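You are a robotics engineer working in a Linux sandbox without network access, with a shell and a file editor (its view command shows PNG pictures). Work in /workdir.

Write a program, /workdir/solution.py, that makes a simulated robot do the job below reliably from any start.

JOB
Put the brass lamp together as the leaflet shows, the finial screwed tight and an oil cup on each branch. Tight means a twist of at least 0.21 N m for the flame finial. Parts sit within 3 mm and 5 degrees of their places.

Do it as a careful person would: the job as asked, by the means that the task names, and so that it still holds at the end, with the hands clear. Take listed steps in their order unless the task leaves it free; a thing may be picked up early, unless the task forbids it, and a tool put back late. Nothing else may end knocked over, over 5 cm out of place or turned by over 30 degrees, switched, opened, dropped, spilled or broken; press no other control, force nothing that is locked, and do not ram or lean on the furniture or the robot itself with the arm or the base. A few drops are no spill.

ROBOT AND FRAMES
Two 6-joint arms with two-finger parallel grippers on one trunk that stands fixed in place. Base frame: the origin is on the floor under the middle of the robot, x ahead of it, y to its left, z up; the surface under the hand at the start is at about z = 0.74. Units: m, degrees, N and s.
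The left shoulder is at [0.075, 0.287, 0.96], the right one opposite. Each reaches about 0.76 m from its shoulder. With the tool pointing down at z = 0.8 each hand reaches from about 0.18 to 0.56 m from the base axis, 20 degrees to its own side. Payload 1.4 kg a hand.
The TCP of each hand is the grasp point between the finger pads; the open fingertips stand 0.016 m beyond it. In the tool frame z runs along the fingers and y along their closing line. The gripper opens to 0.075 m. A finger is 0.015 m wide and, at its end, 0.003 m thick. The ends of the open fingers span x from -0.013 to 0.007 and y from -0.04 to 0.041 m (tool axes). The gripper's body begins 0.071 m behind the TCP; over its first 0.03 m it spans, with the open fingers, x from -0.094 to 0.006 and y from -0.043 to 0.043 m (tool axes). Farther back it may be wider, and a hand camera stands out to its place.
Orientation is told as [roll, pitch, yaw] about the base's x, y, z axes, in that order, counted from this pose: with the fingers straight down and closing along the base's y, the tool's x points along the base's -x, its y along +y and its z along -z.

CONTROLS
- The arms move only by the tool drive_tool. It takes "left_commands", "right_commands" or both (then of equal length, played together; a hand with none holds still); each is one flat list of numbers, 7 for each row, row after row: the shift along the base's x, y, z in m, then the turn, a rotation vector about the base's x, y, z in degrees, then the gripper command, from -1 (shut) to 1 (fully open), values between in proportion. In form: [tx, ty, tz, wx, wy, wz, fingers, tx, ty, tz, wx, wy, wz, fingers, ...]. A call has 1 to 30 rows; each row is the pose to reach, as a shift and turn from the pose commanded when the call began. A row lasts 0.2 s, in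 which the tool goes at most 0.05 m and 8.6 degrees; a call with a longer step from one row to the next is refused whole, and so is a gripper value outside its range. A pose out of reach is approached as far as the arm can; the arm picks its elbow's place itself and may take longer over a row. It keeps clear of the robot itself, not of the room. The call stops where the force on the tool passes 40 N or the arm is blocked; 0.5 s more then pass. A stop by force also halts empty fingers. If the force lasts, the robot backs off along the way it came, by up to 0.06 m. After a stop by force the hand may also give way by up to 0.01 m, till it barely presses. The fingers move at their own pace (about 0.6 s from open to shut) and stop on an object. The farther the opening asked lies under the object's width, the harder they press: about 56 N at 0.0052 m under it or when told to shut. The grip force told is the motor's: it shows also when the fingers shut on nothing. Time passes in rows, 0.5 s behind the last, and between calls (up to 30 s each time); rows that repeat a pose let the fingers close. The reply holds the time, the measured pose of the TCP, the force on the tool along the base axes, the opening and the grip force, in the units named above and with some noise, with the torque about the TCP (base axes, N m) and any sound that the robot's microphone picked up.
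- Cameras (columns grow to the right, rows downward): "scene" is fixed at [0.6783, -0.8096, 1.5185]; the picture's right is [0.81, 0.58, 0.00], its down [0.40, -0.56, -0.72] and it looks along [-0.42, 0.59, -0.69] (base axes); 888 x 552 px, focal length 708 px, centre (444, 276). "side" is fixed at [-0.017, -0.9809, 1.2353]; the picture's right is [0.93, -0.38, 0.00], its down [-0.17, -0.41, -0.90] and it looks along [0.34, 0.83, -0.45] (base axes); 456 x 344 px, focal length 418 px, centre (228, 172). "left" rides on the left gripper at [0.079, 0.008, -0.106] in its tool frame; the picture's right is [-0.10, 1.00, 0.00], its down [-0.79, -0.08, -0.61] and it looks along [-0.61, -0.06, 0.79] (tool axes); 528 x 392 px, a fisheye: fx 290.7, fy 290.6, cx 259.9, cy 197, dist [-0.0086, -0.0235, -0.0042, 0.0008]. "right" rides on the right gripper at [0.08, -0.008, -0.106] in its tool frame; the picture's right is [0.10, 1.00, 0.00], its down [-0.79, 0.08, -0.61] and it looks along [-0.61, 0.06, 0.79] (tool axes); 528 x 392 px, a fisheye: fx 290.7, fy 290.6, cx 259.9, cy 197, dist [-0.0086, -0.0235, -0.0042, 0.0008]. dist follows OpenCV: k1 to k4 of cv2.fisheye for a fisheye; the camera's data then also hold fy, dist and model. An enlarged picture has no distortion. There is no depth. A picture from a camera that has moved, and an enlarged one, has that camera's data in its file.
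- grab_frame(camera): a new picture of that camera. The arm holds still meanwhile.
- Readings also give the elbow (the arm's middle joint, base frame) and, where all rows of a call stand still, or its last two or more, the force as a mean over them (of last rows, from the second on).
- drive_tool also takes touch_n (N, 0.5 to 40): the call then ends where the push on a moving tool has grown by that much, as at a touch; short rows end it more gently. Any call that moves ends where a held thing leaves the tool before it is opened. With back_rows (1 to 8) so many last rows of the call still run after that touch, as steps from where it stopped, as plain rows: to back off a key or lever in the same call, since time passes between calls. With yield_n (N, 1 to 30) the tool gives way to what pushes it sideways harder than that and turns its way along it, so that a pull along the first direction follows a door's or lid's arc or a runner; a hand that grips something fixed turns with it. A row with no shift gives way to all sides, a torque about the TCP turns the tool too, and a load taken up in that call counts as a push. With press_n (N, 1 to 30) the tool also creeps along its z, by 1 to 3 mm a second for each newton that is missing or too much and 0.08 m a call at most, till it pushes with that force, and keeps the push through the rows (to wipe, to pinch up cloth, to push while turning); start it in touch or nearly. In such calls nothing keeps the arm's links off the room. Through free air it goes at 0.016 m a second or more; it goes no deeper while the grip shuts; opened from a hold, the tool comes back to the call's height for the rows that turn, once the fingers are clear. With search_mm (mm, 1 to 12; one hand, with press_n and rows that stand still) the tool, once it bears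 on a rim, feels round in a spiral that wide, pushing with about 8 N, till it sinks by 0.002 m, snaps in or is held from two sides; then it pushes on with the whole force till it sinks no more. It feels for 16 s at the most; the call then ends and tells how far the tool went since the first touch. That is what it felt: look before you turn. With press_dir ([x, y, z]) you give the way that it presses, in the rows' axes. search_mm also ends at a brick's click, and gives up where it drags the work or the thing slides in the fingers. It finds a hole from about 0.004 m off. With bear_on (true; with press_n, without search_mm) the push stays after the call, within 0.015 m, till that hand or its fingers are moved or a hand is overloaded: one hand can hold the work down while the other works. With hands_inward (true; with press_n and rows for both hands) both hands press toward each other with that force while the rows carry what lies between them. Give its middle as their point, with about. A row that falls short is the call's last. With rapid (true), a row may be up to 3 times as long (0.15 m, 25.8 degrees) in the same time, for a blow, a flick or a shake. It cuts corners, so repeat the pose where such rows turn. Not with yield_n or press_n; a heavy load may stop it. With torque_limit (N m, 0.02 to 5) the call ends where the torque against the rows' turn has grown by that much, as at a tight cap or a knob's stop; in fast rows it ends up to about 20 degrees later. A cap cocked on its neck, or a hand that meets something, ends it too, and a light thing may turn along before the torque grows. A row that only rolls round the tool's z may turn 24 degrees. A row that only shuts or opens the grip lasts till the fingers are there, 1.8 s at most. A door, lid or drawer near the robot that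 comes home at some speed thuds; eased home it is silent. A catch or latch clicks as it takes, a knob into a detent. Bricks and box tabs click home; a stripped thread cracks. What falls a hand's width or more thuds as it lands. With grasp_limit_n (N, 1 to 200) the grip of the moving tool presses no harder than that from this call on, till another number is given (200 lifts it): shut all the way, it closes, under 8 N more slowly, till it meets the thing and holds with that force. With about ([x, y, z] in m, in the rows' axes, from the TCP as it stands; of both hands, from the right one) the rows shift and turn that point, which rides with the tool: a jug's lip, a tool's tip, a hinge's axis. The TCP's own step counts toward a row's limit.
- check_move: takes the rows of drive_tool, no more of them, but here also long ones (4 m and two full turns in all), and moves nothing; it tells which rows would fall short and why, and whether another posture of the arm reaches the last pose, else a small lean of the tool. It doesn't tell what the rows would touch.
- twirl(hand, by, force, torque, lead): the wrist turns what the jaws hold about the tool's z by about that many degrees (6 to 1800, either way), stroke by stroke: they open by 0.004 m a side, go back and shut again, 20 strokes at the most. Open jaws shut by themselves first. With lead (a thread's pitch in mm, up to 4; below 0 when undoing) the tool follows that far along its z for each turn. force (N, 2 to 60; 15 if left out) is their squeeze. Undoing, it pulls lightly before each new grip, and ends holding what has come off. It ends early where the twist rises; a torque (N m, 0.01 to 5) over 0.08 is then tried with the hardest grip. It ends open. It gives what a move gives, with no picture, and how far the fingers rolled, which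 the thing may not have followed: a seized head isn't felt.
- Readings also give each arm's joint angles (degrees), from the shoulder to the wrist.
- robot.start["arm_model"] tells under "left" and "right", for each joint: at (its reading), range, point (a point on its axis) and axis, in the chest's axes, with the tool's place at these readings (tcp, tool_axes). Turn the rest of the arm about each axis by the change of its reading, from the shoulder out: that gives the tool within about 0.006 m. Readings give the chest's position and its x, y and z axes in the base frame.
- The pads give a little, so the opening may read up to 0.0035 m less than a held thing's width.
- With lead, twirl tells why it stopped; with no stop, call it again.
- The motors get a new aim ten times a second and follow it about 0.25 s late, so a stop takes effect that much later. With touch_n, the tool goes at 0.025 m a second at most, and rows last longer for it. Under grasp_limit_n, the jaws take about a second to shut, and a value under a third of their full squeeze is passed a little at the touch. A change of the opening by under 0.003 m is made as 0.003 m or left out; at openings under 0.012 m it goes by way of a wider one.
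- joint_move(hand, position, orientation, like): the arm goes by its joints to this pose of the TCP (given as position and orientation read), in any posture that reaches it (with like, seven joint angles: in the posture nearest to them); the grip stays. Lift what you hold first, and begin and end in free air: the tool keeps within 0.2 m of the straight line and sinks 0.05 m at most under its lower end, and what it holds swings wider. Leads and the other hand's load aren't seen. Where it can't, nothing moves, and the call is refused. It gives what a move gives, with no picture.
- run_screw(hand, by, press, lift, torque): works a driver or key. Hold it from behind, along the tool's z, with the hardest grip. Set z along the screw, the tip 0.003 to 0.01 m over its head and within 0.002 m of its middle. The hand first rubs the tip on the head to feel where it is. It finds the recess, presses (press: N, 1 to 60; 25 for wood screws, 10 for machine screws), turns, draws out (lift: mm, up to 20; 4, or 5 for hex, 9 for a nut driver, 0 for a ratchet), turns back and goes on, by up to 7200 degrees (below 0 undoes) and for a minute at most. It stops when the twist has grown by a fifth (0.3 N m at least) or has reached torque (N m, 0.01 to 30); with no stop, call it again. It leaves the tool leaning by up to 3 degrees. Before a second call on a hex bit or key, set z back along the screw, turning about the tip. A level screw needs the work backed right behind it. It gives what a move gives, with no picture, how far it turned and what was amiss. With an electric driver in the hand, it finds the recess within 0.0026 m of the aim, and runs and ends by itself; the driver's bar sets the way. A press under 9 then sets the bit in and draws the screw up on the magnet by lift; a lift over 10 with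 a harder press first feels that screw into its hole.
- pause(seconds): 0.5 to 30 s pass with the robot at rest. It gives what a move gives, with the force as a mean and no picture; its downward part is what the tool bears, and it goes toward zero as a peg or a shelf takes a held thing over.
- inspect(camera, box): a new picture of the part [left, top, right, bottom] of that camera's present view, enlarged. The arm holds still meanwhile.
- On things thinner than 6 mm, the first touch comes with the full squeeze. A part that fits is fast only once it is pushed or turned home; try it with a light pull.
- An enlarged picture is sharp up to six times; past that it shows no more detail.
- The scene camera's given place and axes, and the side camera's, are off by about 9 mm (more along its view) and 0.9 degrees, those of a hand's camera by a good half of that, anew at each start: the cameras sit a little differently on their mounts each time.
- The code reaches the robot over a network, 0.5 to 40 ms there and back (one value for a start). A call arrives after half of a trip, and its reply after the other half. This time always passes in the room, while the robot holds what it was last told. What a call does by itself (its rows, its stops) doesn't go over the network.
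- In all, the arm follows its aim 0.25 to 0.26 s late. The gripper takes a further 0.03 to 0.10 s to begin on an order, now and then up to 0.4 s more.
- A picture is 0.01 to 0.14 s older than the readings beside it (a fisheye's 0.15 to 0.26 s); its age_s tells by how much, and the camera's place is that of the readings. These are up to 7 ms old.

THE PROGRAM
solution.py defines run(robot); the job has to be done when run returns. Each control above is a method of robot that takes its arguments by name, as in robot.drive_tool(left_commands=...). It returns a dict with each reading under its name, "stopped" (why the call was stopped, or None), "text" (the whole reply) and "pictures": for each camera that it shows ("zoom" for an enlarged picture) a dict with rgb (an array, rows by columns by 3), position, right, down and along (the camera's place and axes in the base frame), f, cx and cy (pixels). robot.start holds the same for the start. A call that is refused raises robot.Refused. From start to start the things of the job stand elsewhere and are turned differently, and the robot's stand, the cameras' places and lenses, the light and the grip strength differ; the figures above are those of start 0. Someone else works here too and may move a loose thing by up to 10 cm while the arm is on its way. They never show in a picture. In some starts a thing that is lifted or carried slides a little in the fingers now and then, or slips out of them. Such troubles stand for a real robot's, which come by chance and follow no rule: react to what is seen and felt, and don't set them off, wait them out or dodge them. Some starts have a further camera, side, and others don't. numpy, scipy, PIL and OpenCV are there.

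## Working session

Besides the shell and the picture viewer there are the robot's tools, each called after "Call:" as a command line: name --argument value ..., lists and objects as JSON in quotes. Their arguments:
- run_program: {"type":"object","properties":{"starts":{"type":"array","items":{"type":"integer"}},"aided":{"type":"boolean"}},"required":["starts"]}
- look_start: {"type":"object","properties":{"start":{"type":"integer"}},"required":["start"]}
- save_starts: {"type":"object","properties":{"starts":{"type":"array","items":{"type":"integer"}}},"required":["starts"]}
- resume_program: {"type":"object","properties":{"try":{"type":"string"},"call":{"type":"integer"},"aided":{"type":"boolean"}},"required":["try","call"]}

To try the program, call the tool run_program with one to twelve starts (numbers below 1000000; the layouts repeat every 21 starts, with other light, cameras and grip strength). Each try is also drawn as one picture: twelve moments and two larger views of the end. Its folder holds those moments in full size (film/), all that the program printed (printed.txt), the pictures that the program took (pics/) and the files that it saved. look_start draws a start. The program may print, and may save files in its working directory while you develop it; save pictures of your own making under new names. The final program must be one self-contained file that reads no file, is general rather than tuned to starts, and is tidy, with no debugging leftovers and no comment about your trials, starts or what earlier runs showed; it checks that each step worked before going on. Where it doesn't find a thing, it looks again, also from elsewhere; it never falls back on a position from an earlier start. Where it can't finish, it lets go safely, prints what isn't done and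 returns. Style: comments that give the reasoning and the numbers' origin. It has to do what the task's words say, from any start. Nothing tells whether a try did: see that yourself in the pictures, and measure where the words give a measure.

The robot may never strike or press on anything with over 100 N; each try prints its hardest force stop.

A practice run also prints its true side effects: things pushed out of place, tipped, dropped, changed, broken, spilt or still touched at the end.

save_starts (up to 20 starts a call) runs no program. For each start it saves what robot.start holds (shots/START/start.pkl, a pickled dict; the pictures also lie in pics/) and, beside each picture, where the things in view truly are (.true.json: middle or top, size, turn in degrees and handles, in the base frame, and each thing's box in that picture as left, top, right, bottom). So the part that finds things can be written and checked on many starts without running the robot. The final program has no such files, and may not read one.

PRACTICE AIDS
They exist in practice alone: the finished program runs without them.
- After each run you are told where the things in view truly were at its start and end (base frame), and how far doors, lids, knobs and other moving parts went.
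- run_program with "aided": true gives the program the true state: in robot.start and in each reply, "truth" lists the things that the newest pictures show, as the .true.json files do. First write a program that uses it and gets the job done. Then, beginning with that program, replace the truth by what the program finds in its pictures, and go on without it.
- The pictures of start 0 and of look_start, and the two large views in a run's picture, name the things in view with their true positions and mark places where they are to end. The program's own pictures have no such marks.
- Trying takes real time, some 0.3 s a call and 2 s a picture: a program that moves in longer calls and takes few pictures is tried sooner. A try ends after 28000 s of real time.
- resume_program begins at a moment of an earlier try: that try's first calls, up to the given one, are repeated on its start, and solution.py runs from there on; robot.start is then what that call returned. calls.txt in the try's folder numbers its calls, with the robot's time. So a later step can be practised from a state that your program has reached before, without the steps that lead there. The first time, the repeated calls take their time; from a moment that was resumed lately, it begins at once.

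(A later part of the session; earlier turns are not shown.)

```bash
cd /workdir/src; cat moves.py
```

```text
from plan import *


# --- Looking -------------------------------------------------------------------------------------------------

def park(bench, arm):
    """Take the arm high up and out to its own side."""
    s = -MIRROR[arm.side]
    home = pose(tilted(35 * s, 25), [0.29, 0.47 * s, 1.02])
    if norm(difference(arm.T, home)[:3]) > 0.03:
        travel(bench, arm, home)


def glance(bench, camera, thing, need=0.6):
    """Measure a thing in an enlarged picture: true if it is there, false if not, None if it is out of sight."""
    reach = 3 * np.sqrt(np.trace(bench.belief.spread(thing.frame, bench.cameras[camera], thing.centre)[:3, :3]))
    return bench.measure(bench.snap(camera, thing.centre, thing.shape.radius + 0.008 + reach), thing, need=need)


def face(bench, arm, at, subjects, worker=None, poses=()):
    """Put the hand where its camera sees the subjects (things, with the shapes to look for) round a point.

    Beside a working arm it looks across that arm's own view, as things will be at the first of the poses
    which that arm is to take, and keeps clear of all of them."""
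    azimuth, dip, distance = (a.ravel() for a in np.meshgrid(np.arange(-180, 180, 12), (5, 20, 35, 50, 65),
                                                             (0.22, 0.27, 0.33, 0.42)))
    # The point is put 14 degrees off the fingers' direction: well above the fingertips in the picture.
    R, sight = tilted(azimuth, 76 - dip), tilted(azimuth, 90 - dip)[..., 2]
    T = pose(R, at - sight * distance[:, None] - R @ arm.camera.local[:3, 3])
    bound, space = strain(arm, T) + 5 * distance + np.abs(dip - 28) / 60, Space(bench, arm)
    if worker:
        centres, radii = worker.balls(worker.reach(np.array([worker.T, *poses]))[0])
        space.other = np.vstack(centres), np.tile(radii, len(centres))
        now, worker.T = worker.T, poses[0]
        bound += 2 * (unit(sight * [1, 1, 0]) @ unit((at - worker.camera.T[:3, 3]) * [1, 1, 0])) ** 2
    targets = [(shape, thing.T, None, bench.screen(arm.camera, thing, arms=[worker] * bool(worker))) for thing, shape in subjects]
    if worker:
        worker.T = now

    def surcharge(batch):
        cost = np.where(space.clearance(arm.reach(T[batch])[0], arm.width) > 0.022, 0, np.inf)
        for k in np.flatnonzero(cost == 0):
            for target in targets:
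                trace = Trace(arm.lens, T[batch[k]] @ arm.camera.local, *target)
                cost[k] += 2.5 * (1 - trace.draw() * trace.share) ** 2
        return cost

    for _ in range(3):
        place = cheapest(bound, surcharge)[1]
        if place is None:
            break
        log('face', arm.side, azimuth[place], dip[place], distance[place])  # DEV
        try:
            return travel(bench, arm, T[place])
        except Trouble:
            bound += 3 * (norm(T[:, :3, 3] - T[place][:3, 3]) < 0.08)


def whole(*things):
    return [(thing, thing.shape) for thing in things]


def compare(bench, subjects, cameras):
    """Measure things in the same pictures, where the errors of cameras and arms cancel.

    Gives, for each camera and thing, whether it was found (1), missed (-1) or out of sight (0)."""
    middles = np.array([apply(thing.T, shape.centre) for thing, shape in subjects])
    at = middles.mean(0)
    radius = max(norm(middle - at) + shape.radius for middle, (_, shape) in zip(middles, subjects))
    found = []
    for camera in cameras:
        view = bench.snap(camera, at, radius + 0.003)
        found.append([{True: 1, False: -1, None: 0}[bench.measure(view, *subject)] for subject in subjects])
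    return np.array(found)


# --- Taking a part and putting it down -----------------------------------------------------------------------

SLIDING = doubt(0.0005, 1)      # how far a part commonly creeps in the fingers on its way


def close_on(arm, thing, G, pad):
    """Shut the fingers on a thing, which they centre between them."""
    arm.grip(0.0, 200)
    off = apply(inv(arm.T), apply(thing.T @ G, pad))[1]
    thing.frame.put(shifted(thing.T, -off * arm.T[:3, 1]), doubt([0.0015, 0.0006, 0.0015], [2, 4, 2], arm.T[:3, :3]), arm)
    arm.held, arm.pad, arm.span = thing, pad, max(arm.width, 0.001)


def take(bench, arm, thing, k):
    """Take the thing off the table with its grip number k, and measure how it sits in the fingers."""
    grips = Grips.of(thing.kind)
    G, width, pad = grips.T[k], grips.width[k], grips.pad[k]
    thing.failures.append((arm, G))
    park(bench, bench.other(arm))
    arm.grip(opened(width))
    travel(bench, arm, standoff(thing.T @ G, 0.05))
    for by, within in ((0.012, 0.003), (0.0, 0.001)):
        thing.frame.loosen(resting(0.0005, 0 if thing.kind in ROUND else 0.5))
        if not glance(bench, arm.side, thing):
            thing.lost = True
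            raise Trouble(f'the {thing.kind} is not where it was')
        arm.settle(standoff(thing.T @ G, by), within, 3)
    log('before close', difference(arm.T, thing.T @ G) * 1000)  # DEV
    if norm(difference(arm.T, thing.T @ G)[:3]) > 0.005:
        raise Trouble(f'the fingers do not get round the {thing.kind}')
    DEV.width = width  # DEV
    close_on(arm, thing, G, pad)
    log('closed', arm.width * 1000, width * 1000)  # DEV
    if not 0.45 * width - 0.002 < arm.width < width + 0.006:
        thing.frame.put(thing.T, resting(0.004, 5))
        thing.lost = True
        let_go(bench, arm)
        raise Trouble(f'the fingers missed the {thing.kind}')
    # Straight up at first: a part that has stuck on the lamp has to come off its peg.
    raised = shifted(arm.T, (0.022 if thing.centre[2] > TABLE + 0.05 else 0.012) * UP)
    arm.follow([raised, standoff(raised, 0.04)], 0.01)
    if not glance(bench, arm.side, thing):
        raise Trouble(f'the {thing.kind} is not in the fingers as it should be')
    log('in hand', arm.width * 1000, difference(thing.frame.local, inv(G)) * [1e3, 1e3, 1e3, 57, 57, 57])  # DEV


def let_go(bench, arm, spare=SPARE):
    """Open the fingers as far as there is room, and draw them away."""
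    space = Space(bench, arm)
    widths = opened(arm.width, np.linspace(spare, 0.003, 4))
    gap = space.clearance(np.tile(arm.q, (4, 1)), widths, floor=0.005)
    arm.held = None
    arm.relax()
    arm.grip(widths[np.argmax(np.minimum(gap, 0.002))])
    withdraw(bench, arm)


def put_down(bench, arm, spots):
    """Set the held thing down at the best of the spots."""
    thing, spot = arm.held, spots.poses[best_seat(bench, arm, spots)]
    log('put down', thing.kind, spot[:3, 3] * 100, heading(spot[:3, 0]), spot[2, :3])  # DEV
    park(bench, bench.other(arm))
    travel(bench, arm, standoff(spot @ inv(thing.frame.local), 0.045))
    thing.frame.loosen(SLIDING)
    glance(bench, arm.side, thing)
    arm.follow([shifted(spot, 0.012 * UP) @ inv(thing.frame.local)])
    # The table is felt: the arm's height is known to a few millimetres only.
    for height in (0.004, -0.001, -0.006, -0.01):
        arm.follow([shifted(spot, height * UP) @ inv(thing.frame.local)], 0.003, free=False)
        log('   down', height * 1000, difference(thing.T, spot) * 1000, arm.force)  # DEV
        if thing.T[2, 3] - spot[2, 3] > height + 0.0045:
            break
    thing.frame.put(shifted(spot, (thing.T - spot)[:3, 3] * [1, 1, 0]), resting(0.003, 0 if thing.kind in ROUND else 4) + TEETER * (thing.kind in LYING))
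    let_go(bench, arm)
    thing.lost = not glance(bench, arm.side, thing)


def rake_strokes(bench, thing, out, length):
    """The cost, the arm and the first pose of each arm's best stroke that pushes a part against a direction."""
    skin = thing.skin()[:, :2]
    tips = skin[::len(skin) // 60] + 0.016 * out[:2]
    tips = np.column_stack([tips, np.full(len(tips), TABLE + 0.004)])
    # Best is a tip that comes down beside the part, not on it, and pushes through its middle.
    wide = np.abs((tips - thing.centre) @ np.cross(UP, out)) / 0.015 + np.exp(-cKDTree(skin).query(tips[:, :2])[0] / 0.005) * 2
    wide += 3 * ((tips - thing.centre) @ out < 0)
    for arm in bench.arms:
        R = np.array([tilted(heading(thing.centre - SHOULDER[arm.side]) + aside, tilt) @ turn(UP, roll)
                      for aside in (-15, 0, 15) for tilt in (35, 42, 48, 53, 57) for roll in (-90, -70, 70, 90)])
        T, space = pose(R, tips[:, None] - R @ [0, 0, 0.016]), Space(bench, arm, [thing], other=False)

        def surcharge(i, j):
            q = arm.reach(np.array([shifted(T[i, j], -length * share * out) for share in (0, 0.5, 1)]))[0]
            return crowding(space.clearance(q, 0.0, floor=0.008).min(0), 0.003)

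        bound = wide[:, None] + sum(strain(arm, shifted(T, by)) for by in (0, 0.035 * UP, -length * out)) / 3
        cost, place = cheapest(bound, surcharge, 3, 400)
        if place:
            yield cost, arm, T[place]


def best_rake(bench, thing):
    """A stroke toward the nearest place, down a free lane, at which the part would be fair to take."""
    skin, others = thing.skin()[::10, :2], np.vstack([other.skin() for other in bench.things if other is not thing])
    others = cKDTree(others[others[:, 2] < TABLE + 0.03, :2])
    shifts = np.vstack([circle(r, 0, 24) for r in (0.03, 0.05, 0.07, 0.1, 0.13, 0.16)])
    far = np.min([norm((thing.centre + shifts - shoulder)[:, :2]) for shoulder in SHOULDER.values()], 0)
    for shift in shifts[np.argsort(norm(shifts) + 2 * np.maximum(far, 0.6))[:np.sum(far < 0.67)]]:
        room = others.query(skin + np.linspace(0, 1, 12)[:, None, None] * shift[:2])[0].min(1)
        there, length = shifted(thing.T, shift), min(norm(shift), 0.06) + 0.012
        if room.min() > min(0.012, room[0] - 0.002) and Way(bench, thing, Spots(there[None]), there, FAIR + 0.6, 200).arm:
            strokes = list(rake_strokes(bench, thing, -unit(shift), length))
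            if strokes:
                return *min(strokes, key=lambda stroke: stroke[0]), -unit(shift), length
    raise Trouble(f'the {thing.kind} is out of reach')


def rake(bench, thing):
    """Draw a part nearer that no grip can reach. With the camera turned to the side the hand can lie lower,
    and the tip of the shut fingers then gets 0.06 m farther than a pinch does."""
    cost, arm, T, out, length = best_rake(bench, thing)
    log('RAKE', thing.kind, cost, arm.side, T[:3, 3] * 100, T[2, :3], out, length * 1000)  # DEV
    park(bench, bench.other(arm))
    arm.grip(0.0)
    hold = inv(thing.T) @ T
    travel(bench, arm, shifted(T, 0.05 * UP - 0.02 * unit((T[:3, 3] - SHOULDER[arm.side]) * [1, 1, 0])))
    thing.lost = True
    if glance(bench, arm.side, thing):
        T = shifted(T, (thing.T @ hold - T)[:3, 3] * [1, 1, 0])
        arm.follow([shifted(T, 0.035 * UP)])
        arm.follow([shifted(T, -0.003 * UP)], 0.005, free=False)
        log('   raking', difference(arm.T, T) * 1000, arm.force)  # DEV
        arm.follow([shifted(T, -0.003 * UP - length * out)], 0.005, free=False)
        log('   raked', difference(arm.T, T) * 1000, arm.force)  # DEV
        arm.follow([shifted(arm.T, 0.04 * UP)], 0.008, free=False)
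        thing.frame.put(shifted(thing.T, (0.012 - length) * out), resting(0.015, 30))


# --- Fitting a part ------------------------------------------------------------------------------------------

class Fitting:
    """A held part on its way down to its seat."""

    def __init__(self, bench, arm, seats):
        j = best_seat(bench, arm, seats)
        self.bench, self.arm, self.thing, self.seats = bench, arm, arm.held, seats
        self.holder, self.place, self.depth = seats.holders[j], seats.places[j], seats.depth
        self.kind, self.aside = self.thing.kind, np.zeros(3)
        self.below = self.holder if self.kind in PEGS else bench.fitted(STACK[STACK.index(self.kind) - 1])[0]
        self.subjects = [(self.holder, self.holder.shape if self.kind in PEGS else SHAPE['tip']), *whole(self.thing)]
        if self.kind == 'finial':   # little of the rod shows over the bead
            self.subjects.insert(0, *whole(self.below))

    def hand(self, height):
        """The tool's pose with the part so high above its seat."""
        return shifted(self.holder.T @ shifted(self.place, height * UP) @ inv(self.thing.frame.local), self.aside)

    def off(self):
        return difference(self.thing.T, self.holder.T @ self.place)

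    def look(self):
        arm, bench = self.arm, self.bench
        found = compare(bench, self.subjects, [arm.side, bench.other(arm).side])
        if min(found[:, :-1].max(1).min(), found[:, -1].min()) < 1:
            found = np.vstack([found, compare(bench, self.subjects, ['scene'])])
        if min(found[:, :-1].max(), found[:, -1].max()) < 1:
            raise Trouble(f'the {self.kind} and its seat are not both to be seen')
        log('off', self.off() * [1e3, 1e3, 1e3, 57, 57, 57], 'sd', np.sqrt(np.diag(self.bench.belief.spread(self.thing.frame, self.holder.frame, self.thing.T[:3, 3]))) * [1e4, 1e4, 1e4, 570, 570, 570])  # DEV

    def approach(self):
        bench, arm, low = self.bench, self.arm, self.hand(self.depth * (self.kind == 'finial'))
        travel(bench, arm, self.hand(self.depth + 0.02))
        mouth = apply(self.holder.T @ self.place, [0, 0, self.depth * (self.kind != 'branch')])
        face(bench, bench.other(arm), mouth, self.subjects, arm,
             [self.hand(self.depth + 0.003), swung(low, arm.pad, self.seats.swing(low, arm.pad))])
        self.thing.frame.loosen(SLIDING)
        self.look()

    def line_up(self):
        """Hold the part 3 mm over the mouth, till fresh pictures show it there. Each move of the arm
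        scatters by about 0.6 mm, so it is no use asking for much less."""
        self.aside = np.zeros(3)
        for _ in range(4):
            self.arm.settle(self.hand(self.depth + 0.003), 0.001)
            self.thing.frame.loosen(SLIDING / 9)
            self.look()
            if norm(self.off()[:2]) < 0.0012 and self.off()[2] < self.depth + 0.005:
                break

    def sink(self, height, stir=0.0):
        """Aim the part at a height above its seat, rubbing it round a circle of radius stir on the way."""
        round_trip = shifted(self.hand(height), circle(stir, 0, 10)[[*range(10), 0]]) if stir else []
        self.arm.follow([*round_trip, self.hand(height)], 0.01 if stir else 0.002, free=False)
        log('   sink', height * 1000, stir * 1000, self.off() * [1e3, 1e3, 1e3, 57, 57, 57], self.arm.force)  # DEV

    def work_down(self, height, stirs=(0.002, 0.0035, 0.0035)):
        """Take the part down to that height, feeling for the way where it catches; false if it stays caught.

        It is never aimed more than 7 mm under where it is, so the soft arm presses with 3 or 4 N at most."""
        left = list(stirs)
        while self.off()[2] > height + 0.0015:
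            before = self.off()[2]
            aim = max(before - 0.007, height - 0.003)
            self.sink(aim)
            while self.off()[2] > max(before - 0.003, height + 0.0015):
                if not left:
                    return False
                self.sink(aim, left.pop(0))
        return True

    def enter(self):
        """Get the part well on its way: on the rod, past the step where the thread ends, 14 mm down. The
        finial drops 3.5 mm before it meets the thread, and there it stands by itself."""
        way_in = {'branch': 0.008, 'cup': 0.006, 'finial': 0.003}.get(self.kind, 0.02)
        for _ in range(4):
            self.line_up()
            if self.work_down(max(self.depth - way_in, 0.001)):
                if self.kind != 'finial':
                    return
                self.thing.frame.loosen(SLIDING)
                self.look()
                if self.off()[2] < self.depth - 0.0015 and norm(self.off()[:2]) < 0.002:
                    return
            self.sink(self.depth + 0.006)
            self.thing.frame.loosen(9 * SLIDING)
        raise Trouble(f'the {self.kind} does not go on')

    def lower(self):
        """Let a part down the rod as far as the hand can go. Before the rod's tip meets the palm, the hand
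        swings down round its pinch, in a grip so light that the part stays upright."""
        arm, space = self.arm, Space(self.bench, self.arm)
        swing, done = self.seats.swing(self.hand(0), arm.pad), 0.0

        def go(height, degrees):
            T = swung(self.hand(height), arm.pad, degrees)
            q, room = arm.reach(T)
            if room < 1 or space.clearance(q, arm.width) < 0.001:
                return False
            arm.follow([T], 0.008, free=False)
            error = difference(arm.T, T)
            log('   lowered', height * 1000, degrees, error * 1000, arm.force)  # DEV
            self.aside += 0.6 * error[:3] * [1, 1, 0]   # where the rod pushes the hand, it gives way
            return error[2] < 0.007 and norm(error[3:]) < 0.05

        for height in np.linspace(self.off()[2], -0.001, int(self.off()[2] / 0.018) + 2)[1:]:
            if swing > 3 and not done and self.seats.swing(self.hand(height - 0.005), arm.pad) > 0 and self.kind != 'ring':
                arm.grip(0.0, 14)
                done = swing
            if not go(height, done):
                break

    def press(self):
        """Push a branch or a cup home."""
        self.work_down(0.001)
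        for beyond in (0.006, 0.014):
            self.sink(-beyond, 0.0015)
            if self.off()[2] < 0.0005:
                break

    def release(self):
        """Let go, and see whether the part sits on its seat. If it hangs near it, it is to be taken anew."""
        bench, thing, height = self.bench, self.thing, (self.depth - 0.0035) * (self.kind == 'finial')
        rest, cov = self.seats.rest(self.holder, shifted(self.place, height * UP))
        thing.frame.put(rest, cov, self.holder.frame)
        thing.place, thing.lost = self.place, True
        let_go(bench, self.arm)
        for more in (doubt(0, 0), doubt([0.002, 0.002, 0.005], 8)):
            thing.frame.put(rest, cov + more, self.holder.frame)
            thing.lost = False
            if witnessed(bench, thing, self.below):
                thing.fitted = seated(thing)
                break
            thing.lost = True
        if not thing.fitted:
            thing.frame.put(thing.T, doubt(0.002, 2))
            raise Trouble(f'the {self.kind} is not on its seat')

    def run(self):
        try:
            self.approach()
            self.enter()
        except Trouble:
            if self.arm.holds():
                if self.off()[2] < self.depth + 0.006 and norm(self.off()[:2]) < 0.02:
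                    self.arm.follow([shifted(self.arm.T, (self.depth + 0.008 - self.off()[2]) * UP)], 0.005, free=False)
                raise
            log('SLIPPED before entering', self.off() * 1000)  # DEV
            if norm(self.off()[:2]) > 0.01:
                raise
        # From here on, a part that leaves the fingers is guided to its seat.
        with suppress(Trouble):
            if self.arm.holds() and self.kind != 'finial':
                self.press() if self.kind in PEGS else self.lower()
        self.release()


def witnessed(bench, thing, below):
    """Whether the cameras see a part on the lamp where it is thought to be; in doubt, a hand looks closely."""
    found = compare(bench, whole(below, thing), bench.cameras)[:, 1]
    if found.sum() < 2:
        face(bench, min(bench.arms, key=lambda arm: norm(SHOULDER[arm.side] - thing.centre)), thing.centre, whole(thing))
        found = np.r_[found, compare(bench, whole(below, thing), SIDES)[:, 1]]
    log('seated', thing.kind, found, (thing.frame.local[:3, 3] - thing.place[:3, 3]) * 1000, angle(thing.frame.local[:3, 2], UP))  # DEV
    return found.sum() > 0


def seated(thing):
    """Whether a part is within the 3 mm and 5 degrees of the task. The finial has its thread still to go."""
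    off = (thing.frame.local[:3, 3] - thing.place[:3, 3]) * [1, 1, 0.25 if thing.kind == 'finial' else 1]
    return norm(off) < 0.0027 and angle(thing.frame.local[:3, 2], UP) < 5.5
```

```bash
cd /workdir/src; cat turns.py job.py
```

```text
from moves import *


# --- Turning things round the rod ----------------------------------------------------------------------------

def wrapped(degrees, period=360):
    return (degrees + period / 2) % period - period / 2


def stretch(good):
    """First and last place of the longest unbroken run of true values."""
    ends = np.flatnonzero(np.diff(np.r_[0, good, 0])).reshape(-1, 2)
    return ends[np.argmax(ends[:, 1] - ends[:, 0])] - [0, 1] if len(ends) else (0, 0)


LEAD = 4.5      # degrees that the hand goes round before it meets the branch: 5 mm at that radius


def nudges(sign):
    """Tool poses, in a branch's axes, with the tips of the shut fingers 5 mm beside its lowest bend."""
    R = np.array([tilted(azimuth, tilt) @ turn(UP, roll) for azimuth in range(0, 360, 20)
                  for tilt in (8, 22, 35, 46, 55) for roll in (-80, -40, 0, 40, 80)])
    T, tree = pose(R, [0.047, -0.035 * sign, 0.0] - R @ [0, 0, 0.016]), cKDTree(SHAPE['branch'].skin())
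    for _ in range(4):
        centres, radii = hand_balls(T, 0.0)
        T = shifted(T, np.outer((tree.query(centres, distance_upper_bound=0.04)[0] - radii).min(1) - 0.005, [0, sign, 0]))
    return T[np.abs(apply(T, [0, 0, 0.012])[:, 1] + 0.015 * sign) < 0.011]


def best_stroke(bench, ring, left):
    """The best way to push a branch round by that many degrees, or by some of them: arm, branch, pose, degrees."""
    branches, G = bench.fitted('branch'), nudges(np.sign(left))
    steps = np.linspace(0, left + LEAD * np.sign(left), int(abs(left) / 8) + 3)
    orbit = np.array([about(ring.T[:3, 3], R) for R in turn(UP, steps)])
    T = orbit @ (np.array([branch.T for branch in branches])[:, None] @ G)[:, :, None]
    best = np.inf, None
    for arm in bench.arms:
        first = strain(arm, standoff(T[:, :, 0], 0.04)) / 2 + [branch.failed(arm, G) for branch in branches]
        worst = np.maximum.accumulate(strain(arm, T), -1) * 1.5
        # The branches go round with the hand, so they matter only at the start.
        usable, later = np.isfinite(first + worst[..., 1]), Space(bench, arm, branches, other=False)
        q = arm.reach(np.array([T[usable, 0], standoff(T[usable, 0], 0.015)]))[0]
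        first[usable] += crowding(Space(bench, arm, other=False).clearance(q, 0.0).min(0), 0.003)
        bound = np.where(np.abs(steps) < 2 * LEAD, np.inf, first[..., None] + worst + np.abs(steps - steps[-1]) / 20)

        def surcharge(i, j, k):
            way = T[i[:, None], j[:, None], (k[:, None] * np.linspace(0, 1, 5)).astype(int)]
            return crowding(later.clearance(arm.reach(way)[0], 0.0).min(1), 0.005)

        cost, place = cheapest(bound, surcharge, best[0])
        if place:
            best = cost, (arm, branches[place[0]], G[place[1]], steps[place[2]])
    if not best[1]:
        raise Trouble('no branch can be reached to turn the ring')
    return best[1]


def turn_ring(bench, degrees):
    """Turn the ring, which is loose on the rod till the finial is tight, by pushing a branch round."""
    ring = bench.fitted('ring')[0]
    goal = heading(ring.T[:3, 0]) + degrees
    for _ in range(5):
        left = wrapped(goal - heading(ring.T[:3, 0]))
        if abs(left) < 8:
            return
        arm, branch, G, by = best_stroke(bench, ring, left)
        log('FORK', left, by, arm.side, G[:3, 2], heading(branch.T[:3, 0]))  # DEV
        branch.failures.append((arm, G))
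        park(bench, bench.other(arm))
        arm.grip(0.0)
        travel(bench, arm, standoff(branch.T @ G, 0.04))
        compare(bench, whole(ring, branch), [arm.side])
        arm.settle(branch.T @ G, 0.002, 2)
        steps = np.r_[np.linspace(0, by, int(abs(by) / 6) + 2)[1:], by - LEAD * np.sign(by)]
        arm.follow([about(ring.T[:3, 3], R) @ branch.T @ G for R in turn(UP, steps)], 0.006)
        branch.failures.pop()
        ring.frame.local = ring.frame.local @ pose(turn(UP, steps[-1]))
        ring.frame.loosen(resting(0.0003, 4))
        for other in bench.fitted('branch'):
            other.frame.loosen(doubt(0.0003, 1.5))
        withdraw(bench, arm)
        if compare(bench, whole(ring, *bench.fitted('branch')), [arm.side, 'scene']).max() < 1:
            raise Trouble('the ring is not to be seen after turning')
        log('   ring', wrapped(goal - heading(ring.T[:3, 0])))  # DEV


class Spanner:
    """The hand as a spanner for the finial.

    The rod's top is mostly too high and too far for the hand to stand over it and twirl, so the hand leans,
    takes the finial by its round base and swings round the rod, stroke by stroke."""
    OPEN, PAD, PINCH = 0.044, np.array([0, 0, 0.010]), 0.009     # the fingertips stay clear of the bead
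    PITCH = 0.00125     # m a turn: an M8 thread
    # N m: twice what the task asks, as the reading is good to about 0.1. At 0.7 the whole lamp would turn.
    TIGHT = 0.42

    def __init__(self, bench):
        self.bench, choices = bench, []
        self.foot, self.bead, self.finial = (bench.fitted(kind)[0] for kind in ('foot', 'bead', 'finial'))
        for arm in bench.arms:
            azimuths = heading(self.foot.T[:3, 3] - SHOULDER[arm.side]) + np.arange(90, -91, -5.0)
            space = Space(bench, arm, [self.finial, self.bead], other=False)
            for self.tilt in (30, 40, 50, 60, 70):
                T = self.hand(azimuths, LEVELS['finial'] + 0.004)
                cost = strain(arm, T)
                good = cost < 0.8
                good[good] = space.clearance(arm.reach(T[good])[0], self.OPEN) > 0.008
                first, last = stretch(good)
                spare = max(last - first - 24, 0) // 2
                arc = slice(first + spare, last - spare + 1)
                choices.append((cost[arc].mean() + self.tilt / 300 - len(azimuths[arc]) / 12, self.tilt, azimuths[arc], arm))
        _, self.tilt, arc, self.arm = min(choices, key=lambda choice: choice[0])
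        if len(arc) < 8:
            raise Trouble('there is no room to turn the finial')
        self.stations, self.errors = np.linspace(arc[0], arc[-1], 5), np.zeros((5, 6))
        self.azimuth = self.door = arc[0]
        log('spanner', self.arm.side, self.tilt, self.stations)  # DEV

    def hand(self, azimuth, height=None):
        R, height = tilted(azimuth, self.tilt), height or self.finial.frame.local[2, 3]
        return pose(R, apply(self.foot.T, [0, 0, height + self.PINCH]) - R @ self.PAD)

    def gap(self):
        return self.finial.T[2, 3] - self.bead.T[2, 3] - (LEVELS['finial'] - LEVELS['bead'])

    def look(self):
        return compare(self.bench, whole(self.bead, self.finial), [self.arm.side])[0, 1] == 1

    def rehearse(self):
        """Go once round the arc with open fingers, and note at each station how the arm's reading errs."""
        bench, arm = self.bench, self.arm
        park(bench, bench.other(arm))
        arm.grip(self.OPEN)
        ways = [Space(bench, arm).way_out(T, self.OPEN) for T in self.hand(self.stations)]
        door = np.argmax([min(room, 0.005) + 0.0001 * k for k, (_, room) in enumerate(ways)])
        at = self.door = self.stations[door]
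        outer = ways[door][0]
        travel(bench, arm, outer)
        self.look()
        arm.follow([nudged(self.hand(at), 0.35 * difference(outer, self.hand(at)))])
        seen = self.look()
        for k in range(4, -1, -1):
            arm.follow(self.hand(np.linspace(at, self.stations[k], int(abs(at - self.stations[k]) / 8) + 2)))
            at = self.stations[k]
            seen += self.look()
            self.errors[k] = difference(arm.read, arm.T)
        if not seen:
            self.finial.fitted, self.finial.lost = False, True
            raise Trouble('the finial is not on the rod')

    def swing(self, end, free):
        azimuths = np.linspace(self.azimuth, end, int(abs(end - self.azimuth) / 6) + 2)[1:]
        errors = np.array([np.interp(-azimuths, -self.stations, e) for e in self.errors.T]).T
        self.arm.steer(inverse(self.arm.side, np.array([*map(nudged, self.hand(azimuths), errors)]))[0], free)
        self.azimuth = end

    def follow_up(self, turned):
        """See how far the finial has gone with a stroke: all the way, or less where the fingers slid."""
        start, frame = self.finial.T, self.finial.frame
        for share in (1, 0.75, 0.5, 0.25, 0):
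            T = pose(turn(UP, -share * turned + heading(start[:3, 0])), start[:3, 3] - UP * self.PITCH * share * turned / 360)
            frame.put(T, doubt([0.0003, 0.0003, 0.0005], [0.5, 0.5, 12]), self.foot.frame)
            if self.look():
                log('   stroke', turned, share, self.gap() * 1000, heading(self.finial.T[:3, 0]))  # DEV
                return
        frame.put(start, doubt([0.0003, 0.0003, 0.001], [0.5, 0.5, 45]), self.foot.frame)

    def run(self):
        """Run the finial down in a light grip that would slide if it bound, and tighten it in short steps."""
        arm, first, last, idle = self.arm, self.stations[0], self.stations[-1], [0.0]
        self.rehearse()
        for _ in range(4500 // int(first - last)):
            start, near = first, self.gap() < 0.0016 or idle[-1] > np.median(idle) + 0.15
            if near:
                # The flame is wider than the base: begin where the fingers shut beside it, not on its edges.
                starts = np.arange(first, last + 20, -5)
                start = starts[np.argmax(np.abs(wrapped(starts - heading(self.finial.T[:3, 0]), 180)) < 40)]
                self.swing(start, True)
            DEV.width = 0.026  # DEV
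            arm.grip(0.0, 200 if near else 12)
            if arm.width < 0.015:
                raise Trouble('the fingers missed the finial')
            twists = [0.0]
            for end in np.arange(start - 5, last - 1, -5) if near else [last]:
                self.swing(end, False)
                twists.append(arm.twist - np.clip(np.median(idle), 0, 0.15))
                if near: log('      twist', end, twists[-1], arm.force)  # DEV
                tight = near and min(twists[-2:]) > self.TIGHT - 0.1 and np.mean(twists[-2:]) > self.TIGHT
                if tight:
                    break
            idle, turned = idle + [arm.twist] * (not near), start - self.azimuth
            arm.relax()
            arm.grip(self.OPEN)
            self.swing(self.door if tight else first, True)
            self.follow_up(turned)
            if tight:
                withdraw(self.bench, arm)
                if self.gap() > 0.0025:
                    raise Trouble('the finial binds before it is down')
                self.bench.tight = True
                return
        raise Trouble('the finial does not get tight')
from turns import *
from finding import *


# --- The job -------------------------------------------------------------------------------------------------

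YAWS = turn(UP, np.arange(0, 360, 15.0))
SOCKETS = pose(turn(UP, np.arange(0, 360, 90.0))) @ pose(p=[0.0185, 0, 0.018])
PIN = [0.06, 0, 0.0217]     # where a cup sits on its branch
TRIES = 12      # at one step, counting those that only make it possible


def seats_for(bench, kind):
    """The free places on the lamp for a part of this kind."""
    taken = bench.fitted(kind)
    if kind == 'branch':
        places = [T for T in SOCKETS if all(norm(T[:2, 3] - other.frame.local[:2, 3]) > 0.01 for other in taken)]
        return Seats(kind, bench.fitted('ring') * len(places), places)
    if kind == 'cup':
        free = [branch for branch in bench.fitted('branch') if all(cup.frame.parent is not branch.frame for cup in taken)]
        return Seats(kind, [branch for branch in free for _ in YAWS], np.tile(pose(YAWS, PIN), (len(free), 1, 1)))
    return Seats(kind, bench.fitted('foot') * len(YAWS), pose(YAWS, [0, 0, LEVELS[kind]]))


def lamp_to_be(bench, kind):
    """Points of the lamp as it will stand when a part of this kind is due, its branches turned any way."""
    clouds = [np.zeros((0, 3))]
    for earlier in dict.fromkeys(ORDER[:ORDER.index(kind) + (kind in PEGS)]):
        places = pose(p=[0, 0, LEVELS.get(earlier, LEVELS['ring'])])
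        if earlier in PEGS:
            places = places @ pose(YAWS) @ SOCKETS[0] @ pose(p=np.multiply(PIN, earlier == 'cup'))
        clouds.append(apply(bench.fitted('foot')[0].T @ places, SHAPE[earlier].skin()[::8]).reshape(-1, 3))
    return np.vstack(clouds)


@contextmanager
def supposing(bench, points=np.zeros((0, 3)), ring=0.0):
    """Plan as if these points were in the way, too, and the ring were turned by so many degrees."""
    frame = bench.fitted('ring')[0].frame if ring else bench.fitted('foot')[0].frame
    before = bench.clutter, frame.local
    bench.clutter, frame.local = np.vstack([bench.clutter, points]), frame.local @ pose(turn(UP, ring))
    try:
        yield
    finally:
        bench.clutter, frame.local = before


def free_spots(bench, thing):
    """A few free places on the table near the arms, each with the thing turned and laid in all ways."""
    foot = bench.fitted('foot')[0].T[:3, 3]
    places = np.array([(x, y, TABLE) for x in np.arange(0.26, 0.58, 0.015) for y in np.arange(-0.5, 0.5, 0.015)])
    others = np.vstack([bench.clutter] + [t.skin() for t in bench.things if t is not thing])
    room = cKDTree(others[:, :2]).query(places[:, :2])[0] - thing.shape.radius
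    margin = -(places[:, :2] @ bench.ground[:, :2].T + bench.ground[:, 2]).max(1) - thing.shape.radius / 2
    far = norm((places[:, None] - np.array(list(SHOULDER.values())))[..., :2])
    cost = (np.exp(-room / 0.02) * 3 + np.exp(-margin / 0.01) + np.exp((0.15 - norm(places - foot)) / 0.02)
            + np.exp((far.min(1) - 0.52) / 0.04) + np.exp((0.27 - far.min(1)) / 0.03))
    chosen = []
    for handy in (far.max(1) - 0.58, far[:, 0] - 0.5, far[:, 1] - 0.5, far.max(1) - 0.58):     # for both arms, or one
        chosen.append(places[np.argmin(cost + np.exp(handy / 0.03))])
        cost = cost + 3 * (norm(places - chosen[-1]) < 0.07)
    yaws = turn(UP, np.arange(0, 360, 30.0))
    poses = [laid(thing.kind, rest, yaws, place) for place in chosen for rest in RESTS[thing.kind][:PUT_WAYS.get(thing.kind, 1)]]
    return np.vstack(poses)


def shift_part(bench, thing, seats, direct=np.inf):
    """Move a part on the table to where it is better to take for the seats; false if nothing is gained."""
    spots = free_spots(bench, thing)
    onward = np.zeros(len(spots))
    if seats:
        alike = 12 if thing.kind in ROUND else 1
        onward = np.repeat([Way(bench, thing, seats, T, FAIR + 2, 120).cost for T in spots[::alike]], alike)
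    spots = Spots(spots, 2 * onward)
    way = Way(bench, thing, spots)
    log('RELAY', thing.kind, direct, onward.min(), way.cost, way.arm and (way.arm.side, onward[way.seat]))  # DEV
    if not way.arm or onward[way.seat] > direct - 0.8:
        return False
    take(bench, way.arm, thing, way.grip)
    put_down(bench, way.arm, spots)
    thing.failures.pop()
    return True


def fetch(bench, thing):
    """Bring a part nearer if it would be hard to take once the lamp has grown."""
    for _ in range(6):
        try:
            find_all(bench)
            with supposing(bench, lamp_to_be(bench, thing.kind)):
                cost = Way(bench, thing, Spots(thing.T[None])).cost
            log('fetch', thing.kind, cost)  # DEV
            if cost < FAIR + 1:
                return
            if not shift_part(bench, thing, None):
                rake(bench, thing)
        except Trouble as trouble:
            log('TROUBLE', trouble)  # DEV
            recover(bench)


def ring_turns(bench):
    """Turns of the ring to think of, the smallest first. It is led by a branch, so it needs one."""
    return sorted(range(-160, 181, 20), key=abs) if 0 < len(bench.fitted('branch')) < 4 else [0]


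def advance(bench, kind):
    """Take one step toward fitting a part of this kind: fit it, or make that possible."""
    seats, best = seats_for(bench, kind), (np.inf, None, None, 0)
    for degrees in ring_turns(bench):
        toll = 0.5 * bool(degrees) + abs(degrees) / 250
        with supposing(bench, ring=degrees):
            for thing in bench.loose(kind):
                way = Way(bench, thing, seats, limit=best[0] - toll)
                best = (way.cost + toll, thing, way, degrees) if way.arm else best
        if best[0] < toll + 1.6:
            break
    cost, thing, way, degrees = best
    log('PLAN', kind, cost, way and (way.arm.side, way.grip, way.seat), degrees)  # DEV
    if way is None or way.cost > FAIR:
        anywhere = seats
        if len(ring_turns(bench)) > 1:
            anywhere = Seats(kind, bench.fitted('ring') * 12, pose(YAWS[::2]) @ SOCKETS[0], ignore=bench.fitted(kind))
        for other in sorted(bench.loose(kind), key=lambda t: t is not thing):
            if shift_part(bench, other, anywhere, way.cost if way else np.inf):
                return
    if way is None:
        return rake(bench, bench.loose(kind)[0])
    if degrees:
        return turn_ring(bench, degrees)
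    take(bench, way.arm, thing, way.grip)
    try:
        fitting = Fitting(bench, way.arm, seats)
    except Trouble:     # it sits in the fingers otherwise than planned
        return put_down(bench, way.arm, Spots(free_spots(bench, thing)))
    fitting.run()


def aim_branches(bench):
    """Turn the ring so that all four pins are in reach, as it will not turn once the finial is tight."""
    grips, costs = Grips.of('cup'), []
    plain = np.flatnonzero((grips.cost < 0.3) & (grips.T[:, 2, 2] < -0.65) & (grips.T[:, 2, 0] < 0.3))
    turns = range(-45, 45, 10)
    for degrees in (0, *turns):
        with supposing(bench, lamp_top(bench), degrees):
            spaces, worst = [Space(bench, arm, other=False) for arm in bench.arms], 0
            for branch in bench.fitted('branch'):
                seats, cost = Seats('cup', [branch] * 6, pose(YAWS[:6], PIN)), 9
                T, pads = seats.poses @ grips.T[plain, None], grips.pad[plain]
                for space in spaces:
                    cost = cheapest(seats.bound(space.arm, T, pads[:, None]),
                                    lambda i, j: seats.surcharge(space, T[i, j], pads[i], 0.047), cost)[0]
                worst = max(worst, cost)
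        costs.append(worst + 0.4 * bool(degrees))
        if costs[0] < 0.8:
            break
    log('AIM', np.array(costs))  # DEV
    bench.aimed = True
    turn_ring(bench, (0, *turns)[np.argmin(costs)])


def lamp_top(bench):
    foot = bench.fitted('foot')[0].T
    return np.vstack([apply(foot @ pose(p=[0, 0, LEVELS[kind]]), SHAPE[kind].skin()) for kind in ('bowl', 'bead', 'finial')])


def recover(bench):
    """After a mishap: put down what is held, note what has slipped, and get the hands into the open."""
    for arm in sorted(bench.arms, key=lambda arm: arm.held is None):
        for attempt in range(3):
            try:
                arm.relax()
                if arm.holds():
                    arm.follow([shifted(arm.T, 0.01 * UP)], free=False)
                    put_down(bench, arm, Spots(free_spots(bench, arm.held)))
                elif arm.held:
                    arm.held.frame.put(arm.held.T, doubt(0.01, 10))
                    arm.held.lost, arm.held = True, None
                if attempt or Space(bench, arm).clearance(arm.q, arm.width) < 0.01:
                    let_go(bench, arm, 0.004)
                park(bench, arm)
                break
            except Trouble as trouble:
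                log('TROUBLE in recovery', trouble)  # DEV


def follow_lamp(bench):
    """Make sure of where the lamp stands: it is loose, and may have been pushed."""
    foot, = bench.fitted('foot')
    if glance(bench, 'scene', foot) is False:
        foot.frame.loosen(resting(0.035, 3))
        log('LAMP MOVED')  # DEV
        if not glance(bench, 'scene', foot):
            look_from(bench, bench.arms[0], *LOOKOUTS[0])


def check_lamp(bench):
    """Look the finished lamp over, with the hands clear. A cup that has come off is put on again."""
    for arm in bench.arms:
        park(bench, arm)
    for cup in bench.fitted('cup'):
        branch, = (thing for thing in bench.things if thing.frame is cup.frame.parent)
        cup.frame.loosen(doubt(0.001, 2))
        cup.lost = not witnessed(bench, cup, branch)
        if cup.lost or not seated(cup):
            cup.fitted = False
            cup.frame.put(cup.T, doubt(0.002, 2))
            raise Trouble('a cup is not on its seat')
    for arm in bench.arms:
        park(bench, arm)
    bench.checked = True


def steps_left(bench):
    """What is still to do, in the leaflet's order: the name of each step, and how to get on with it."""
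    steps = []
    for n, kind in enumerate(ORDER):
        if kind == 'bowl' and not bench.aimed:
            steps.append(('turning the branches into reach', aim_branches))
        if len(bench.fitted(kind)) <= ORDER[:n].count(kind):
            steps.append((f'fitting a {kind}', partial(advance, kind=kind)))
        if kind == 'finial' and not bench.tight:
            steps.append(('tightening the finial', lambda bench: Spanner(bench).run()))
    return steps + [('looking the lamp over', check_lamp)] * (not bench.checked)


def assemble(bench):
    """Work through the steps, putting things right after each mishap, as long as there is headway."""
    if not bench.fitted('dish'):  # DEV
      for thing in bench.things:
        if thing.kind in ORDER:
            fetch(bench, thing)
    tries = Counter()
    while steps_left(bench):
        left = len(steps_left(bench))
        tries[left] += 1
        if tries[left] > TRIES:
            return
        try:
            DEV.save(bench)  # DEV
            if tries[left] > 1:
                follow_lamp(bench)
            review(bench, Chart(bench, bench.snap('scene')))
            find_all(bench)
            steps_left(bench)[0][1](bench)
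        except Trouble as trouble:
            log('TROUBLE', trouble)  # DEV
            recover(bench)
```

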